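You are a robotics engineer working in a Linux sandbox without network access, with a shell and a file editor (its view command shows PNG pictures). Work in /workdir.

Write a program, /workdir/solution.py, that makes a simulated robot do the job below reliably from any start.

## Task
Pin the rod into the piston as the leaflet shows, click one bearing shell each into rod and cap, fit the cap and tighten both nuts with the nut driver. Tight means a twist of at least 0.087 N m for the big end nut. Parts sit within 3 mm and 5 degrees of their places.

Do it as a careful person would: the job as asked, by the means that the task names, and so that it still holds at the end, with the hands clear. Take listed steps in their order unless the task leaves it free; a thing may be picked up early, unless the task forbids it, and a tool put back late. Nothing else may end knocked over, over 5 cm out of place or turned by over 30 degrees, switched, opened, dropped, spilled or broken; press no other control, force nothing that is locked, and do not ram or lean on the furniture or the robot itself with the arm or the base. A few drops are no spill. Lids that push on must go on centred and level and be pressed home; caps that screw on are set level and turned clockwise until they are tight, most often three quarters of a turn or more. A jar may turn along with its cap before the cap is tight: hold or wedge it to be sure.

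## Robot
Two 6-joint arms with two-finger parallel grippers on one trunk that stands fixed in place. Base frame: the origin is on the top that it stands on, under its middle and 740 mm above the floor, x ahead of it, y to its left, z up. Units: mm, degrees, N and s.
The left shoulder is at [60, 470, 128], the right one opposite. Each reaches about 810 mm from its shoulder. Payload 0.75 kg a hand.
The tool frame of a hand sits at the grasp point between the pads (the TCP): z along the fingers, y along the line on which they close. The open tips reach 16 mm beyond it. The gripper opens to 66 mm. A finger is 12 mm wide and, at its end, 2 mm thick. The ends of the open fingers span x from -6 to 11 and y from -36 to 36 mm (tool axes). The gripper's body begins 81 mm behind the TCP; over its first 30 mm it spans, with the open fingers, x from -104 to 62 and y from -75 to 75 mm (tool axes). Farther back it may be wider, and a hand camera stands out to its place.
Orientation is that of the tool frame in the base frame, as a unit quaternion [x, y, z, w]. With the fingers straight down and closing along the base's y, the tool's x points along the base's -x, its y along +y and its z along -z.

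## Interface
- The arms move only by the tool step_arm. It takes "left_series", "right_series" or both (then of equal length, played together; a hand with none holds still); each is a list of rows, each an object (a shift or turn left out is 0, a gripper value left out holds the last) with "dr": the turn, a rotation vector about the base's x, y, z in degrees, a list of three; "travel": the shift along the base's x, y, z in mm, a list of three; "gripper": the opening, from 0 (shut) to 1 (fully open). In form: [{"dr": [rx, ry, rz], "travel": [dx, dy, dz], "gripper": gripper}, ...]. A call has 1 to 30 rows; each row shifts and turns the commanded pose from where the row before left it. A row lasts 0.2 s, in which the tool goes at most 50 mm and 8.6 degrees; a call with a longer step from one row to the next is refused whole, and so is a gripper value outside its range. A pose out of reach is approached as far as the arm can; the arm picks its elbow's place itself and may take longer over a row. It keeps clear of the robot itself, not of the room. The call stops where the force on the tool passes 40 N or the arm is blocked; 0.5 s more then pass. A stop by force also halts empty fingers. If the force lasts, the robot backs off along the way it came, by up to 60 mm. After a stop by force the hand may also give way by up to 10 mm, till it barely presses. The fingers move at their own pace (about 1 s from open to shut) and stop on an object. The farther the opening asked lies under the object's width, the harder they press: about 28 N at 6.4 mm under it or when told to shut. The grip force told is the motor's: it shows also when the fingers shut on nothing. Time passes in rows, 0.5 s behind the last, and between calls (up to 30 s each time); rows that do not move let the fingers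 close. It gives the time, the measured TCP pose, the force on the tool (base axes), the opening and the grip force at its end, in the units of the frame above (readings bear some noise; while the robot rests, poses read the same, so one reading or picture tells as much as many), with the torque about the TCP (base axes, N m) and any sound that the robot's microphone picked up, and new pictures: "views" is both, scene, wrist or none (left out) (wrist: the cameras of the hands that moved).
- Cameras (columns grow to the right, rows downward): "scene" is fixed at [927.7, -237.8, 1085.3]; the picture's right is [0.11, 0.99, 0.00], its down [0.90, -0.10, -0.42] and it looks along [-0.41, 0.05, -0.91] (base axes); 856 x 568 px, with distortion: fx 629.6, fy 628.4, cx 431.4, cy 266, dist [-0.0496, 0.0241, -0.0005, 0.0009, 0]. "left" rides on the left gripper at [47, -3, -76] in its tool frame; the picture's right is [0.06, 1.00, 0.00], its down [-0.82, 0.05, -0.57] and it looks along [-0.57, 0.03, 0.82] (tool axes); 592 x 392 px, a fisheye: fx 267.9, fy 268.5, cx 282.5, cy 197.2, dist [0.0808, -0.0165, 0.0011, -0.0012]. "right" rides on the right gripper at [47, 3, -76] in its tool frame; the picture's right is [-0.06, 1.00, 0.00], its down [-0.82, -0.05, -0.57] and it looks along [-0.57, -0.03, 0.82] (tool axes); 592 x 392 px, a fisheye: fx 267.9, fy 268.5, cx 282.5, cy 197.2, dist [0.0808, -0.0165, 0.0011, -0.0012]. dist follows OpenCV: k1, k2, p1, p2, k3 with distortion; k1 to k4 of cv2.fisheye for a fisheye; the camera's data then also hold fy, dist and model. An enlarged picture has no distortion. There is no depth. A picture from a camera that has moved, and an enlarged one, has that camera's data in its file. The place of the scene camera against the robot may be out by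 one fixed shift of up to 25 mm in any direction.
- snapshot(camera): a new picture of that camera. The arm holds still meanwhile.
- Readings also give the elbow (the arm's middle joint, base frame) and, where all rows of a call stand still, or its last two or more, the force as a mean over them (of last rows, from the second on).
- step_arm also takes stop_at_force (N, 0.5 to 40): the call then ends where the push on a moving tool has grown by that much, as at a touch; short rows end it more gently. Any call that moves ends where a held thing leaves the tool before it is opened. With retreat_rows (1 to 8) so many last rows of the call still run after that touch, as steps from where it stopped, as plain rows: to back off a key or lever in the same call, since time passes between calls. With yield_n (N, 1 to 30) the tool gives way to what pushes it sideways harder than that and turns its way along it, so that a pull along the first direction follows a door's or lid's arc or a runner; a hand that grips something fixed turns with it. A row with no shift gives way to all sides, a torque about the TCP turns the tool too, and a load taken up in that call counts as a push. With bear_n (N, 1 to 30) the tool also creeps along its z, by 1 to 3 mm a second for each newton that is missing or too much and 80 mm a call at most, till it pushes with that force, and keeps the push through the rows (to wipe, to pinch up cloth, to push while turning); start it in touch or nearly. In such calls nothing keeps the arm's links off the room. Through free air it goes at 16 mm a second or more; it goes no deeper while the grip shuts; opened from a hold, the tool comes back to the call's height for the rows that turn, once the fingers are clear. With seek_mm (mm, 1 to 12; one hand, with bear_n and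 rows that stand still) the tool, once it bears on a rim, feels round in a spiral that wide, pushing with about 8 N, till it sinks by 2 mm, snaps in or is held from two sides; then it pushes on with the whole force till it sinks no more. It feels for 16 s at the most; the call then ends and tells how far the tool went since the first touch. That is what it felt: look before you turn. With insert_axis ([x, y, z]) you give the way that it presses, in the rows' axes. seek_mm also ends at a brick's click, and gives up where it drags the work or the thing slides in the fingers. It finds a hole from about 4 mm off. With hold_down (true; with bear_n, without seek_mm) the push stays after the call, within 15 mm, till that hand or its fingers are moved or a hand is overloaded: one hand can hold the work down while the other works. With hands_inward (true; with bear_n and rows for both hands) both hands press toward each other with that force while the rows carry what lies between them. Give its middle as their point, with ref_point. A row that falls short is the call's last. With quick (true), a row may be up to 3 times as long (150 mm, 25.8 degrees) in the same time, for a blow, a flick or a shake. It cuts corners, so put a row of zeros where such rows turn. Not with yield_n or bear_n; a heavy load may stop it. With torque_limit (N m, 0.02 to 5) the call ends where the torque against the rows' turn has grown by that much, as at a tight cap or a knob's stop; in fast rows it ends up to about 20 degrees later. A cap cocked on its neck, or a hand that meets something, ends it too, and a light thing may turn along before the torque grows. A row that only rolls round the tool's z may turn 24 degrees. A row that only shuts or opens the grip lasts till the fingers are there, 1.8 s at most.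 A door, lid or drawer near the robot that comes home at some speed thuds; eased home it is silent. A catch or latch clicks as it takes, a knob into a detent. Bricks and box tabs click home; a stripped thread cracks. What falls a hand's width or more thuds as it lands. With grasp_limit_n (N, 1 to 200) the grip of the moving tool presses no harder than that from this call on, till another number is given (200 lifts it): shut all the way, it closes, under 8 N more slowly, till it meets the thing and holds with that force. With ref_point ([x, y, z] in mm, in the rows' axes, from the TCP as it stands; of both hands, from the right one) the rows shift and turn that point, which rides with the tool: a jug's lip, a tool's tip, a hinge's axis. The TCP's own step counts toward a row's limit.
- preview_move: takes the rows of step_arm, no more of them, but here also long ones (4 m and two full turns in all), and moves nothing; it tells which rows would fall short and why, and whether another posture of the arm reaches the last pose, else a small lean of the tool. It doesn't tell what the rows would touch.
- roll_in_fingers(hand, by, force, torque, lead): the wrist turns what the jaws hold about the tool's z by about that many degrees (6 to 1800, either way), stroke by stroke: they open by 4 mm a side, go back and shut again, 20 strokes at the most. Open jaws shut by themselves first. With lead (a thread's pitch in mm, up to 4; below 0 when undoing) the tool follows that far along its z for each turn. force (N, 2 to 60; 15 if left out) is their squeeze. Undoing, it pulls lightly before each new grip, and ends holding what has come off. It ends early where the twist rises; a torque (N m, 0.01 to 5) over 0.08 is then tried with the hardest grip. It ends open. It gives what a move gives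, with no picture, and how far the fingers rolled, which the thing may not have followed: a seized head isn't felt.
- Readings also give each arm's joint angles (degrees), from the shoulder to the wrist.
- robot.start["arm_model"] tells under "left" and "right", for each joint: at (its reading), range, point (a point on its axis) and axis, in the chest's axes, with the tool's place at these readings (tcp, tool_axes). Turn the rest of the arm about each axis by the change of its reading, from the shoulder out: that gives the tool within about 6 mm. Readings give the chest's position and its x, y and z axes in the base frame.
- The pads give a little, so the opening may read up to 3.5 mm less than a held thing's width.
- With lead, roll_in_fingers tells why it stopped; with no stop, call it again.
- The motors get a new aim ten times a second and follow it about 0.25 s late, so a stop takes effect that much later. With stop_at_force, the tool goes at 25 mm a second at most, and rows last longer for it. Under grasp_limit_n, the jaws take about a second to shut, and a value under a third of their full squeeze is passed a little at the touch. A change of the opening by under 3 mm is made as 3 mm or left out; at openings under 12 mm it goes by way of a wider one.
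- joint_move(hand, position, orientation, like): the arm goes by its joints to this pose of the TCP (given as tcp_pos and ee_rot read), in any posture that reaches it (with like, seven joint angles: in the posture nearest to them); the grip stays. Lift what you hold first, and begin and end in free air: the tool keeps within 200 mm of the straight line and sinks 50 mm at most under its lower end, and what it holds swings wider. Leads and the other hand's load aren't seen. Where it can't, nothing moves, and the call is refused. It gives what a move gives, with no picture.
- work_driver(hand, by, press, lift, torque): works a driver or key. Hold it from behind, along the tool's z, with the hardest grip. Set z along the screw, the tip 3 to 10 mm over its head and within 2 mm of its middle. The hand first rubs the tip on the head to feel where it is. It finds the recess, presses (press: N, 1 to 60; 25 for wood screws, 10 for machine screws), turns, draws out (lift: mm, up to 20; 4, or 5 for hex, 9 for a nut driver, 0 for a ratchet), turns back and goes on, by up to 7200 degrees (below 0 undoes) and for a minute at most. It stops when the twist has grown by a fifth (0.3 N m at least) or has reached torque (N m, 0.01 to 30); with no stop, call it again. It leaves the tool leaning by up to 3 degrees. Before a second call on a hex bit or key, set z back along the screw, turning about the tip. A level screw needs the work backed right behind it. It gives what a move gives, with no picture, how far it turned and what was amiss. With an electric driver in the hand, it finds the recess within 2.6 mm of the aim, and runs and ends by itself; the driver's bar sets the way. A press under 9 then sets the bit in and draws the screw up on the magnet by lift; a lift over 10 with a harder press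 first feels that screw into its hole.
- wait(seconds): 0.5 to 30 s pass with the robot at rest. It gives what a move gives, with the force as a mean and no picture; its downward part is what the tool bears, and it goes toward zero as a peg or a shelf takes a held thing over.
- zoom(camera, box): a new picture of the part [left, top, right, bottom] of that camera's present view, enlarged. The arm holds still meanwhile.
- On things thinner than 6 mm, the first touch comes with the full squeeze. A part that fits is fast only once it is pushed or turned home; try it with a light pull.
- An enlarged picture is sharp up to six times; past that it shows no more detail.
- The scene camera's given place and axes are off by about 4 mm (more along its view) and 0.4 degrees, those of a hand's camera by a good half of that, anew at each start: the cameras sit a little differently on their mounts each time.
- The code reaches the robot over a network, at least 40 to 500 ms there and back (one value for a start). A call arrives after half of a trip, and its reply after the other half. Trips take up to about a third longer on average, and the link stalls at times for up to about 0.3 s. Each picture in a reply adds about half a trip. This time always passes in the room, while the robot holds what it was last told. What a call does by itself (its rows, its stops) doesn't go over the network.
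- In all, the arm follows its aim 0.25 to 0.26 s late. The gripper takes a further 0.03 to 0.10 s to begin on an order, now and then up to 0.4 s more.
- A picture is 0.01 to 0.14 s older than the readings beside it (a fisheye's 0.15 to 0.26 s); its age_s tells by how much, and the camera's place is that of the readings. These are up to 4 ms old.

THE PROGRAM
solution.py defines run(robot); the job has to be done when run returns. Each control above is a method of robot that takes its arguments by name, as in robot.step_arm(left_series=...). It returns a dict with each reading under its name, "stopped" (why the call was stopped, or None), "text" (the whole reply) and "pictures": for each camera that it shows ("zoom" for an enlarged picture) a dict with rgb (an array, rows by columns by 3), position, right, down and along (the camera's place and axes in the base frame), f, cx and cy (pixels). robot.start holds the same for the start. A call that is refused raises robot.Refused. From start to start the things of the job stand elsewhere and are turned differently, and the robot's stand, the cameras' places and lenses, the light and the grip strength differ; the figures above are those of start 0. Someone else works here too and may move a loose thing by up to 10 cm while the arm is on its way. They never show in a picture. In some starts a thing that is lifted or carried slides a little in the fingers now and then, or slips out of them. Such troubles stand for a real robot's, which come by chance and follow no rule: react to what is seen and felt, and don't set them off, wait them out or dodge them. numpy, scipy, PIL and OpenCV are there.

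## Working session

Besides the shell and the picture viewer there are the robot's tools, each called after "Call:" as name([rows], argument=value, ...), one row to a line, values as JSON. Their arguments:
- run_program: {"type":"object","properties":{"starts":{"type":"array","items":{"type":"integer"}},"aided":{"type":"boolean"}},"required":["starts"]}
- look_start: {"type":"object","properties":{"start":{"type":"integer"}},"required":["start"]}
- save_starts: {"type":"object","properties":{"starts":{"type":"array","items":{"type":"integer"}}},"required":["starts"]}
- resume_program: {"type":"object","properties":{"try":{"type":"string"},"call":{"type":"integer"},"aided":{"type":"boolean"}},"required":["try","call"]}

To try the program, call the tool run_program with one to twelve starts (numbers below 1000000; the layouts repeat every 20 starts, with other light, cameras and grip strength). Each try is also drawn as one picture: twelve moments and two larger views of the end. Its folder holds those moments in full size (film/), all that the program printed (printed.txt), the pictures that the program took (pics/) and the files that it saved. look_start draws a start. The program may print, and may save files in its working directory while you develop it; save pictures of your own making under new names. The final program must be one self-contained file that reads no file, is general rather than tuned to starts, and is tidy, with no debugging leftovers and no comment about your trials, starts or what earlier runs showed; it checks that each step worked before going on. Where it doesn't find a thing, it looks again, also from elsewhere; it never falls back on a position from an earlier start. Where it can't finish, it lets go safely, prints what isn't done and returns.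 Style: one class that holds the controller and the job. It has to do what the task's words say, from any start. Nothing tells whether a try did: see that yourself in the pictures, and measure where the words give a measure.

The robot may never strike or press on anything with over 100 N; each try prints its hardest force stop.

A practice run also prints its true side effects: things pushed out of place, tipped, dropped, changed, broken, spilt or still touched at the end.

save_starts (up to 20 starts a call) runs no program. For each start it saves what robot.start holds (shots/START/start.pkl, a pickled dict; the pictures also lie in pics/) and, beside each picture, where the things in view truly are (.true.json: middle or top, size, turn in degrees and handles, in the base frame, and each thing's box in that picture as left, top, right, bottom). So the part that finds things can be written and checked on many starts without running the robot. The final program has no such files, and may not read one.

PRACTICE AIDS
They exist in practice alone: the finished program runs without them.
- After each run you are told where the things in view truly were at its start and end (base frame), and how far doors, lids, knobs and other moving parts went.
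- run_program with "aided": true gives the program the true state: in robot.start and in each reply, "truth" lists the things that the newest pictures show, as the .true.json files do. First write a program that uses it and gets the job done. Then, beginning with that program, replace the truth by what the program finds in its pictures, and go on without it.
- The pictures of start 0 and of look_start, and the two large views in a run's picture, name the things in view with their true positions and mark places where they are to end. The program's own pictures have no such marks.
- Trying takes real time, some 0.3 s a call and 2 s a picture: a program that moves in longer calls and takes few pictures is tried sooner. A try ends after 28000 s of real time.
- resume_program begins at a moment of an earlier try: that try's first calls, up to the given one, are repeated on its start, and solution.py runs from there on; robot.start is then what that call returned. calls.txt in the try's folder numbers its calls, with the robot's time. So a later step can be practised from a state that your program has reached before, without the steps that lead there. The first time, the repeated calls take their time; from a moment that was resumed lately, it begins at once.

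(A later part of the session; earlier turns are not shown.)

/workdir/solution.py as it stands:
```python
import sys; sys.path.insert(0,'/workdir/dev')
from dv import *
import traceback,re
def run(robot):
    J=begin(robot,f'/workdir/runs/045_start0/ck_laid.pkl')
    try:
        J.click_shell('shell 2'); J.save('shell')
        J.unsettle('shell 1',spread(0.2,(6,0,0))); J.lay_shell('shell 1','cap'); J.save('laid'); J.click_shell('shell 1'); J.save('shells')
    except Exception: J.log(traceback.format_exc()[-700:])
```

```bash
cd /workdir; wc -l src/*.py dev/*.py; cat build.py
```

```text
   267 src/a_geometry.py
   194 src/b_models.py
   186 src/c_fit.py
   222 src/d_arm.py
   507 src/e_job.py
   198 src/f_steps.py
   145 src/g_leaflet.py
    17 dev/an1.py
    17 dev/an10.py
    19 dev/an11.py
     9 dev/an12.py
    23 dev/an2.py
     8 dev/an3.py
    15 dev/an4.py
    27 dev/an5.py
    17 dev/an6.py
    14 dev/an7.py
    16 dev/an8.py
     6 dev/an9.py
    59 dev/ba.py
    23 dev/ba1.py
    10 dev/ba2.py
     6 dev/calls.py
  1719 dev/core.py
    33 dev/dial.py
     9 dev/dial2.py
    35 dev/dial3.py
    74 dev/dv.py
    10 dev/ed.py
    72 dev/fing.py
   268 dev/geo.py
    35 dev/kin.py
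     8 dev/m1.py
     9 dev/m2.py
     9 dev/mv.py
    40 dev/off.py
    17 dev/plot.py
    53 dev/pmodel.py
    20 dev/rec.py
    23 dev/s1.py
     7 dev/st1.py
     9 dev/st2.py
    37 dev/study.py
     8 dev/t1.py
    17 dev/t_arm.py
    13 dev/t_ctl.py
    21 dev/t_ctl2.py
    20 dev/t_ctl3.py
    16 dev/t_ctl4.py
    12 dev/t_ctl5.py
    21 dev/t_err.py
    31 dev/t_err2.py
    13 dev/t_fing.py
    11 dev/t_mount.py
    18 dev/t_noise.py
    26 dev/t_scene.py
    20 dev/t_set.py
     9 dev/t_set2.py
     6 dev/t_set3.py
     4 dev/t_set4.py
     8 dev/t_zoom.py
    39 dev/tools.py
    27 dev/tri0.py
    37 dev/tri1.py
    38 dev/tri2.py
    18 dev/x1.py
    21 dev/x2.py
     8 dev/x3.py
    30 dev/x4.py
    25 dev/x5.py
    25 dev/x6.py
    37 dev/x7.py
    13 dev/x8.py
    31 dev/x_collect.py
    18 dev/x_creep.py
  5133 total
"""python build.py [final | SCRIPT]: concatenates src into dev/core.py; solution.py is the final file or a dev stub"""
import sys,glob
src=''.join(open(f).read() for f in sorted(glob.glob('/workdir/src/*.py')))
open('/workdir/dev/core.py','w').write(src)
if len(sys.argv)>1:
    open('/workdir/solution.py','w').write(src if sys.argv[1]=='final' else "import sys; sys.path.insert(0,'/workdir/dev')\n"+open(f'/workdir/dev/{sys.argv[1]}.py').read())
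```

```bash
cd /workdir; cat src/a_geometry.py src/b_models.py
```

```text
import functools
import itertools
from types import SimpleNamespace as Record

import cv2
import numpy as np
from scipy.linalg import block_diag
from scipy.ndimage import maximum_filter
from scipy.spatial.transform import Rotation

X, Y, Z = np.eye(3)


# ---------------------------------------------------------------- poses

def pose(shift=(0, 0, 0), turn=(0, 0, 0)):
    """A 4 x 4 pose from a shift (mm) and a rotation vector (degrees)."""
    out = np.eye(4)
    out[:3, :3] = cv2.Rodrigues(np.radians(np.asarray(turn, float)))[0]
    out[:3, 3] = shift
    return out


def frame(origin, x, y, z):
    out = np.eye(4)
    out[:3] = np.array([x, y, z, origin], float).T
    return out


def inv(T):
    out = np.eye(4)
    out[:3, :3] = T[:3, :3].T
    out[:3, 3] = -T[:3, :3].T @ T[:3, 3]
    return out


def apply(T, points):
    return np.asarray(points, float) @ T[:3, :3].T + T[:3, 3]


def turn_of(T):
    """The rotation vector of a pose, in degrees."""
    return Rotation.from_matrix(T[:3, :3]).as_rotvec(degrees=True)


def twist_of(T):
    """The six numbers from which pose() makes T."""
    return np.r_[T[:3, 3], turn_of(T)]


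def unit(v):
    v = np.asarray(v, float)
    return v / np.maximum(np.linalg.norm(v, axis=-1, keepdims=True), 1e-12)


def norm(v):
    return float(np.linalg.norm(v))


# ---------------------------------------------------------------- shapes

def loft(rings, step=1.5, bare=(), crease=24):
    """A solid through rings of corners: its faces as triangles and points along its edges.

    Rings listed in bare give no edges; edges flatter than crease degrees count as outline only.
    """
    rings = np.array(rings, float)
    along = rings[-1].mean(0) - rings[0].mean(0)
    middle = rings[len(rings) // 2]
    if np.cross(middle, np.roll(middle, -1, 0)).sum(0) @ along < 0:
        rings = rings[:, ::-1]
    ahead = np.roll(rings, -1, 1)
    sides = unit(np.cross(ahead[1:] - rings[:-1], rings[1:] - ahead[:-1]))
    count = rings.shape[1]
    ends = [sign * unit(np.cross(rings[k], ahead[k]).sum(0)) for k, sign in ((0, -1), (-1, 1))]
    normals = np.concatenate([[np.tile(ends[0], (count, 1))], sides, [np.tile(ends[1], (count, 1))]])
    hubs = [np.tile(rings[k].mean(0), (count, 1)) for k in (0, -1)]
    triangles = np.concatenate([
        np.stack([rings[:-1], ahead[:-1], ahead[1:]], 2).reshape(-1, 3, 3),
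        np.stack([rings[:-1], ahead[1:], rings[1:]], 2).reshape(-1, 3, 3),
        np.stack([hubs[0], ahead[0], rings[0]], 1), np.stack([hubs[1], rings[-1], ahead[-1]], 1)])
    facing = np.concatenate([sides.reshape(-1, 3)] * 2 + [normals[0], normals[-1]])
    shown = [k for k in range(len(rings)) if k not in bare]
    edges = np.concatenate([
        np.stack([rings, ahead, normals[:-1], normals[1:]], 2)[shown].reshape(-1, 4, 3),
        np.stack([rings[:-1], rings[1:], sides, np.roll(sides, 1, 1)], 2).reshape(-1, 4, 3)])
    return edge_points(edges, step, crease, triangles, facing)


def edge_points(edges, step, crease, triangles=np.zeros((0, 3, 3)), facing=np.zeros((0, 3))):
    """A shape from edges given as start, end and the normals of the two faces that meet there."""
    counts = np.maximum(1, np.round(np.linalg.norm(edges[:, 1] - edges[:, 0], axis=1) / step)).astype(int)
    a, b, left, right = np.repeat(edges, counts, 0).transpose(1, 0, 2)
    share = np.concatenate([(np.arange(n) + 0.5) / n for n in counts])[:, None]
    return Record(points=a + (b - a) * share, tangents=unit(b - a), left=left, right=right,
                  sharp=(left * right).sum(1) < np.cos(np.radians(crease)),
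                  triangles=triangles, facing=facing)


def lift(outline, axis, height):
    """Flat corners as points in the plane at this height along axis 0, 1 or 2."""
    return np.insert(np.asarray(outline, float), axis, height, axis=1)


def prism(outline, axis, low, high, **options):
    return loft([lift(outline, axis, low), lift(outline, axis, high)], **options)


def rectangle(u0, u1, v0, v1):
    return np.array([(u0, v0), (u1, v0), (u1, v1), (u0, v1)], float)


def block(x0, x1, y0, y1, z0, z1, **options):
    return prism(rectangle(x0, x1, y0, y1), 2, z0, z1, **options)


def arc(radius, start=0, end=360, count=32, centre=(0, 0)):
    angles = np.radians(np.linspace(start, end, count, endpoint=abs(end - start) < 360))
    return np.c_[np.cos(angles), np.sin(angles)] * radius + centre


def lathe(profile, axis, centre=(0, 0), count=32, **options):
    """A turned solid from (radius, height) pairs."""
    return loft([lift(arc(r, count=count, centre=centre), axis, h) for r, h in profile], **options)


def marking(outline, axis, height, side, step=1.5):
    """A closed line on a face, such as the rim of a hole."""
    ring = lift(outline, axis, height)
    normal = np.tile(np.eye(3)[axis] * side, (len(ring), 1))
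    shape = edge_points(np.stack([ring, np.roll(ring, -1, 0), normal, normal], 1), step, 0)
    shape.sharp[:] = True
    return shape


def moved(T, shape):
    R = T[:3, :3].T
    return Record(points=apply(T, shape.points), tangents=shape.tangents @ R, left=shape.left @ R,
                  right=shape.right @ R, sharp=shape.sharp, triangles=apply(T, shape.triangles),
                  facing=shape.facing @ R)


def joined(shapes):
    return Record(**{key: np.concatenate([vars(s)[key] for s in shapes]) for key in vars(shapes[0])})


def trimmed(shape, keep):
    """The same solid with only some of its edge points."""
    return Record(**{key: value if key in ("triangles", "facing") else value[keep]
                     for key, value in vars(shape).items()})


# ---------------------------------------------------------------- pictures

def camera_pose(picture):
    T = frame(picture["position"], picture["right"], picture["down"], picture["along"])
    u, _, v = np.linalg.svd(T[:3, :3])
    T[:3, :3] = u @ v
    return T


def project(picture, points):
    """Pixels of points given in the camera's axes."""
    points = np.asarray(points, float).reshape(-1, 3)
    depth = np.maximum(points[:, 2:], 1e-3)
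    flat = points[:, :2] / depth
    k = picture.get("dist")
    if picture.get("model") == "fisheye":
        r = np.maximum(np.linalg.norm(flat, axis=1, keepdims=True), 1e-9)
        a = np.arctan(r)
        flat = flat / r * a * (1 + k[0] * a ** 2 + k[1] * a ** 4 + k[2] * a ** 6 + k[3] * a ** 8)
    elif k is not None:
        r2 = np.minimum((flat ** 2).sum(1, keepdims=True), 2.0)
        x, y = flat[:, :1], flat[:, 1:]
        flat = (flat * (1 + k[0] * r2 + k[1] * r2 ** 2 + k[4] * r2 ** 3)
                + np.c_[2 * k[2] * x * y + k[3] * (r2 + 2 * x * x), k[2] * (r2 + 2 * y * y) + 2 * k[3] * x * y])
    return flat * [picture["f"], picture.get("fy", picture["f"])] + [picture["cx"], picture["cy"]]


def rays(picture, pixels):
    """Unit directions, in the camera's axes, of pixels."""
    pixels = np.asarray(pixels, float).reshape(-1, 1, 2)
    K = np.array([[picture["f"], 0, picture["cx"]], [0, picture.get("fy", picture["f"]), picture["cy"]], [0, 0, 1]])
    k = np.asarray(picture.get("dist", np.zeros(5)), float)
    undo = cv2.fisheye.undistortPoints if picture.get("model") == "fisheye" else cv2.undistortPoints
    flat = undo(pixels, K, k).reshape(-1, 2)
    return unit(np.c_[flat, np.ones(len(flat))])


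def hidden(points, solids, slack=0.6):
    """Which points lie behind one of the solids, all given in the camera's axes."""
    distance = np.linalg.norm(points, axis=1)
    way = (points / distance[:, None]).astype(np.float32)
    out = np.zeros(len(points), bool)
    for triangles, facing in solids:
        offset = (triangles[:, 0] * facing).sum(1)
        front = (offset < -1e-6) & (triangles[:, :, 2].max(1) > 0)
        if not front.any():
            continue
        corners, facing, offset = triangles[front], facing[front], offset[front]
        centre = corners.reshape(-1, 3).mean(0)
        radius = np.linalg.norm(corners - centre, axis=2).max()
        near = np.nonzero(np.linalg.norm(np.cross(way, centre), axis=1) < radius)[0]
        walls = np.cross(corners, np.roll(corners, -1, 1))
        volume = (walls[:, 0] * corners[:, 2]).sum(1)
        walls = (walls * np.sign(volume)[:, None, None]).astype(np.float32)
        w = way[near]
        i, j = np.nonzero((w @ walls[:, 0].T > 0) & (w @ walls[:, 1].T > 0) & (w @ walls[:, 2].T > 0))
        reach = offset[j] / np.minimum((w[i] * facing[j]).sum(1), -1e-9)
        crossings = -np.sign(volume[j]) * (reach < distance[near[i]] - slack)
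        out[near] |= np.bincount(i, crossings, len(near)) > 0.5
    return out


def visible_edges(picture, camera, bodies, spacing=4.0):
    """For each (shape, pose), the numbers of its edge points that the picture should show."""
    height, width = picture["rgb"].shape[:2]
    back = inv(camera)
    local = [back @ T for _, T in bodies]
    solids = [(apply(L, s.triangles), s.facing @ L[:3, :3].T) for (s, _), L in zip(bodies, local)]
    out = []
    for (shape, _), L in zip(bodies, local):
        sight = unit(shape.points - inv(L)[:3, 3])
        a, b = (sight * shape.left).sum(1), (sight * shape.right).sum(1)
        index = np.nonzero((a * b < 0) | shape.sharp & (np.minimum(a, b) < 0))[0]
        points = apply(L, shape.points[index])
        pixels = project(picture, points)
        keep = ((points[:, 2] > 8) & (unit(points)[:, 2] > 0.47) & (pixels > 4).all(1)
                & (pixels < [width - 5, height - 5]).all(1)
                & (np.abs((sight[index] * shape.tangents[index]).sum(1)) < 0.97))
        index, points, pixels = index[keep], points[keep], pixels[keep]
        keep = ~hidden(points, solids)
        index, pixels = index[keep], pixels[keep]
        out.append(index[np.unique((pixels // spacing) @ [1, 4096], return_index=True)[1]])
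    return out


def edge_pixels(picture, L, shape, index):
    """Pixels and picture normals of a shape's edge points, at pose L in the camera's axes."""
    pixels = project(picture, apply(L, shape.points[index]))
    along = unit(project(picture, apply(L, shape.points[index] + 0.05 * shape.tangents[index])) - pixels)
    return pixels, np.c_[-along[:, 1], along[:, 0]]


def edge_image(picture):
    """The picture as the edge search reads it: dark tones lifted, lightly smoothed."""
    if "tones" not in picture:
        picture["tones"] = cv2.GaussianBlur(16 * np.sqrt(picture["rgb"].astype(np.float32) + 6), (0, 0), 0.7)
    return picture["tones"]


def edge_candidates(picture, pixels, normals, reach, count=4):
    """The strongest edges across each point: their offsets along the normal, and strengths."""
    offsets = np.arange(-reach - 2, reach + 3, dtype=np.float32)
    along = np.c_[normals[:, 1], -normals[:, 0]]
    profile = 0
    for side in (-2.0, -1.0, 0.0, 1.0, 2.0):
        at = ((pixels + side * along)[:, None] + offsets[None, :, None] * normals[:, None]).astype(np.float32)
        profile = profile + cv2.remap(edge_image(picture), at[..., 0], at[..., 1], cv2.INTER_LINEAR,
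                                      borderMode=cv2.BORDER_REPLICATE) / 5
    slope = np.sqrt(((profile[:, 2:] - profile[:, :-2]) ** 2).mean(2)) / 2
    before, at, after = slope[:, :-2], slope[:, 1:-1], slope[:, 2:]
    peaks = np.where((at >= before) & (at > after), at, 0)
    best = np.argsort(-peaks, 1)[:, :count]
    shift = (before - after) / np.minimum(2 * (before - 2 * at + after), -1e-6)
    return (np.take_along_axis(shift.clip(-0.5, 0.5), best, 1) + best - reach,
            np.take_along_axis(peaks, best, 1))


# ---------------------------------------------------------------- the things of the job
# The world is the board's frame: its origin lies on the table under the piston's axis, x runs along
# the wrist pin away from the robot and y along the board towards the nut driver.

BOARD_TOP, PIN_HEIGHT, ROD_LENGTH, STUD_Y, STUD_TOP, CAP_BOSS, NUT_HEIGHT = 15.0, 46.0, 120.0, 31.0, 31.0, 24.0, 9.0
HOMES = {"piston": (0, 0, 0), "rod": (-70, -160, 151.6), "pin": (60, -150, 34.5), "cap": (-70, 160, 48),
         "shell 1": (60, -270, 46.5), "shell 2": (-40, -270, 46.5), "driver": (20, 280, BOARD_TOP)}
LOADS = {"piston": (3.4, 33), "rod": (4.0, -52), "pin": (0.8, 0), "cap": (1.6, -14), "driver": (0.6, 55)}  # N, and at which z
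GROUND_BOXES = np.array([(-900, 900, -1200, 1200, -100, 0), (-170, 130, -340, 340, 0, BOARD_TOP)])


def both_sides(outline):
    outline = np.array(outline, float)
    return np.r_[outline, (outline * [-1, 1])[::-1]]


def mirrored(boxes, axis):
    """Boxes (x0, x1, y0, y1, z0, z1) together with their mirror images."""
    boxes = np.array(boxes, float).reshape(-1, 3, 2)
    images = boxes.copy()
    images[:, axis] = -boxes[:, axis, ::-1]
    return np.r_[boxes, images].reshape(-1, 6)


def shifted(boxes, x, y):
    return np.array(boxes, float).reshape(-1, 6) + [x, x, y, y, 0, 0]


def blind(shape):
    """A solid that only hides what lies behind it."""
    return trimmed(shape, np.zeros(len(shape.points), bool))


def see_through(shape):
    """The edges of a solid, which hide nothing."""
    return Record(**dict(vars(shape), triangles=shape.triangles[:0], facing=shape.facing[:0]))


def model(shapes, boxes):
    """What a thing looks like, and the boxes that the hands keep out of."""
    return Record(shape=joined(shapes), boxes=np.array(boxes, float).reshape(-1, 6))


def board_model():
    def vee(width, mouth, top, bottom):
        return [(width, BOARD_TOP), (width, top), (mouth, top), (0, bottom), (-mouth, top), (-width, top),
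                (-width, BOARD_TOP)]

    def at(name, *shapes):
        return moved(pose((*HOMES[name][:2], 0)), joined(shapes))

    shapes = [prism(rectangle(-170, 130, -340, 340), 2, 0, 13.5, step=4, bare=(0,)),
              marking(rectangle(108.8, 125, -85, 85), 2, 15.2, 1, step=3), block(-46, 46, -56, 56, 15, 29)]
    for s in (-1, 1):
        shapes.append(prism(np.array([(40.2, 29), (56, 29), (56, 161), (44, 161), (40.2, 153)]) * [s, 1], 0, -22, 22))
        shapes += [prism(np.array([(11.2, 133), (22, 133), (22, 161), (15, 161), (11.2, 153)]) * [t, 1],
                         1, s * 32, s * 40.2) for t in (-1, 1)]
        shapes += [at("rod", block(-20.8, 20.8, s * 27.1, s * 39.7, 15, 129.3)),
                   at("pin", prism(vee(16.4, 8.3, 31, 23), 0, s * 12, s * 20))]
    shapes += [at("rod", block(-20.8, 20.8, -27.1, 27.1, 15, 42.7)), at("cap", block(-15.8, 15.8, -34.9, 34.9, 15, 18.3)),
               at("driver", block(-20, 20, -20, 20, 15, 45), marking(arc(8.65), 2, 45, 1))]
    shapes += [at(name, prism(vee(29.3, 21.2, 37, 16), 0, -6, 6)) for name in ("shell 1", "shell 2")]
    boxes = [[(-46, 46, -56, 56, 0, 29), (57, 63, 137, 143, 0, 20), (57, 63, 187, 193, 0, 20)],
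             mirrored([(-22, 22, 40.2, 56, 0, 161), *mirrored([(11.2, 22, 32, 45, 133, 161)], 0)], 1),
             shifted([*mirrored([(-21, 21, 27, 40, 0, 130)], 1), (-21, 21, -40, 40, 0, 43)], *HOMES["rod"][:2]),
             shifted(mirrored([(12, 20, -16.4, 16.4, 0, 31)], 0), *HOMES["pin"][:2]),
             shifted((-16, 16, -35, 35, 0, 19), *HOMES["cap"][:2]),
             shifted((-20, 20, -20, 20, 0, 45), *HOMES["driver"][:2])]
    boxes += [shifted((-6, 6, -29.3, 29.3, 0, 37), *HOMES[name][:2]) for name in ("shell 1", "shell 2")]
    return model(shapes, np.concatenate(boxes))


def piston_model():
    """It stands on its crown. A ring shuts the bore at -x, so the pin goes in at +x."""
    shapes = [lathe([(36, 15), (36, 30)], 2, count=48), marking(arc(7, centre=(0, PIN_HEIGHT)), 0, -28.8, -1)]
    for s in (-1, 1):
        boss = both_sides([(18, 30), (15.8, 55), (8, 62)])
        shapes += [see_through(prism(boss, 0, s * 10.9, s * 29)), blind(prism(boss, 0, s * 10.9, s * 27)),
                   marking(arc(10.15, centre=(0, PIN_HEIGHT)), 0, s * 29, s),
                   marking(arc(9.1, centre=(0, PIN_HEIGHT)), 0, s * 10.9, -s),
                   prism(np.r_[arc(36, 50.3, 129.7, 11), arc(31.8, 136.3, 43.7, 11)] * [1, s], 2, 30, 67)]
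        webs = joined([block(s * 20, s * 22.9, t * 15, t * 24.5, 30, 56) for t in (-1, 1)])
        shapes.append(trimmed(webs, (webs.points[:, 2] > 55.9) & (np.abs(np.abs(webs.points[:, 1]) - 19) < 3.5)))
    return model(shapes, [(-35, 35, -10, 10, 15, 30), (-30, 30, -20, 20, 15, 30),
                          *mirrored([(10.9, 29, -16.5, 16.5, 15, 55), (10.9, 29, -11, 11, 15, 62),
                                     (20, 23, -25, 25, 15, 56)], 0),
                          *mirrored([(-23, 23, 22, 29, 15, 67), (-14, 14, 29, 36, 15, 67), (-20, 20, 29, 33, 15, 67)], 1)])


def rod_model():
    """Its origin is the middle of the big end; z runs along the studs and x along the bores."""
    big_end = np.r_[[(12, -40.1), (26.3, -21.7), (39, -21.7), (39, 0)], arc(23.5, 0, -180, 25),
                    [(-39, 0), (-39, -21.7), (-26.3, -21.7), (-12, -40.1)]]
    shapes = [prism(big_end, 0, -10, 10, step=1), prism(both_sides([(12, -40.1), (8.1, -106.9)]), 0, -7, 7),
              lathe([(15.5, -10), (15.5, 10)], 0, (0, -ROD_LENGTH), step=1)]
    for s in (-1, 1):
        shapes += [lathe([(3, 0), (3, STUD_TOP - 1), (2, STUD_TOP)], 2, (0, s * STUD_Y), 16, step=0.7, crease=50),
                   marking(arc(9.1, centre=(0, -ROD_LENGTH)), 0, s * 10, s)]
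    return model(shapes, [(-10, 10, -15.5, 15.5, -135.5, -104.5), (-7, 7, -11, 11, -105, -40),
                          (-10, 10, -22, 22, -40, -22),
                          *mirrored([(-10, 10, 22, 39, -22, 0), (-3, 3, 28, 34, 0, STUD_TOP)], 1)])


def cap_model():
    """Its origin is the middle of its bore; z points out of the split face."""
    arch = prism(np.r_[[(17.5, -29), (21.6, -24), (23.51, -24)], arc(23.5, 0, -180, 25),
                       [(-23.51, -24), (-21.6, -24), (-17.5, -29)]], 0, -10, 10, step=1)
    shapes = [trimmed(arch, (np.abs(arch.points[:, 1]) < 23.2) | (arch.points[:, 2] > -3))]
    for s in (-1, 1):
        boss = prism(both_sides([(10, 23.5), (10, 34.9), (5.9, 39)]) * [1, s], 2, -CAP_BOSS, 0, step=1)
        hole = arc(3.45, count=16, centre=(0, s * STUD_Y))
        shapes += [trimmed(boss, np.abs(boss.points[:, 1]) > 23.8), marking(hole, 2, 0, 1), marking(hole, 2, -CAP_BOSS, -1)]
    return model(shapes, [(-10, 10, -21, 21, -29, -22), *mirrored([(-10, 10, 21, 39, -CAP_BOSS, 0)], 1)])


def shell_model():
    """It lies in its frame as the cap does."""
    return model([prism(np.r_[arc(23.4, 0, -180, 25), arc(21.9, -180, 0, 25)], 0, -10.4, 10.4, step=1)],
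                 [(-10.4, 10.4, -15, 15, -23.4, -21.9), *mirrored([(-10.4, 10.4, 17, 23.4, -16, 0)], 1)])


def pin_model():
    return model([lathe([(7.6, -28), (9, -25.75), (9, 25.75), (7.6, 28)], 0, step=1, crease=50)]
                 + [marking(arc(5.43), 0, s * 28, s) for s in (-1, 1)], (-28, 28, -9, 9, -9, 9))


def hexagon(across, height):
    """Its flats face along x."""
    return lift(arc(across / np.sqrt(3), 30, 390, 6), 2, height)


def nut_model():
    return model([loft([hexagon(10, 0), hexagon(10, NUT_HEIGHT)], step=0.5),
                  marking(arc(3.1, count=24), 2, NUT_HEIGHT, 1, step=0.5)], (-5, 5, -5.5, 5.5, 0, NUT_HEIGHT))


def driver_model():
    """Its origin is the mouth of the socket; z runs up to the handle."""
    return model([loft([hexagon(22, 39), hexagon(27.7, 43.6), hexagon(27.7, 93.5), hexagon(22, 98)], crease=50),
                  lathe([(4, 14), (4, 39)], 2), lathe([(7.5, 0), (7.5, 14)], 2, step=1)],
                 [(-14, 14, -15.5, 15.5, 39, 98), (-7.5, 7.5, -7.5, 7.5, 0, 39)])


def leaflet_model():
    """Its frame lies in its face: the origin is the middle of the foot edge and z runs up the page."""
    card = block(-2, 0, -210, 210, 0, 304, step=6)
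    return model([trimmed(card, card.points[:, 0] > -0.5), marking(rectangle(-202, 202, 7, 273), 0, 0.1, 1, step=8)],
                 [(-8, 0, -210, 210, 0, 304), (-90, 0, -210, 210, 0, 130)])


LEAFLET_LEAN = pose((96, 0, 1), (0, -29.5, 0))


# ---------------------------------------------------------------- the hand, in the tool's axes

PAD = np.array([3.3, 0, 16.1])
FINGER_SECTIONS = [(16.1, -1.6, 8.2, 0, 0.8), (0, -7.3, 11.3, 1.7, 7.1), (-25, -16.4, 16.4, 4.3, 19.7),
                   (-40, -21.8, 19, 5.8, 26), (-46, -24, 24, 6.4, 42), (-76, -30, 22, 9, 42)]
FINGER_EDGES = [((8.23, 0.05, 16.43), (-1.6, -0.19, 15.83)), ((-1.6, -0.19, 15.83), (-19.2, 4.72, -32.8)),
                ((9.48, -0.06, 13.9), (15.86, 17.55, -20.9)), ((1.7, 1.9, -2.2), (-10.5, 5.24, -36.3)),
                ((2.1, 1.86, -1.8), (6.01, 4.0, -22.6)), ((9.0, 0.5, 12.3), (15.3, 4.08, -20.9))]
PALM_BOXES = np.array([(-22, 22, -76, 76, -111, -76), (34, 63, -17, 17, -98, -66), (-119, -60, -28, 28, -146, -89),
                       (-62, 36, -26, 26, -200, -105)], float)
CAMERA_MOUNTS = {"left": pose((47.1, -2.8, -75.5), (-28.07, -26.4, 83.6)),
                 "right": pose((46.94, 2.83, -76.07), (-26.84, -28.52, 90.2))}


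def finger_rings(gap, side):
    return np.array([lift(rectangle(x0, x1, side * (gap / 2 + y0), side * (gap / 2 + y1)), 2, z)
                     for z, x0, x1, y0, y1 in FINGER_SECTIONS])


def hand_boxes(gap):
    fingers = [(b[1], b[2], gap / 2 + a[3], gap / 2 + b[4], b[0], a[0])
               for a, b in zip(FINGER_SECTIONS, FINGER_SECTIONS[1:])]
    return np.r_[PALM_BOXES, mirrored(fingers, 1)]


@functools.cache
def hand_shape(gap):
    """The hand as something that hides things."""
    return blind(joined([loft(finger_rings(gap, s) * [1.04, 1, 1] + [0, 0, 0.6], step=99) for s in (-1, 1)]
                        + [block(*box, step=99) for box in PALM_BOXES[[0, 2, 3]]]))


def finger_lines(gap):
    """The edges of the fingers that the hand's own camera always sees."""
    lines = np.array([(np.array(line) + [0, gap / 2, 0]) * [1, s, 1] for line in FINGER_EDGES for s in (-1, 1)])
    shape = edge_points(np.concatenate([lines, np.tile(X, (len(lines), 2, 1))], 1), 1.0, 0)
    shape.left = shape.right = unit(CAMERA_MOUNTS["left"][:3, 3] - shape.points)
    shape.sharp[:] = True
    return shape
```

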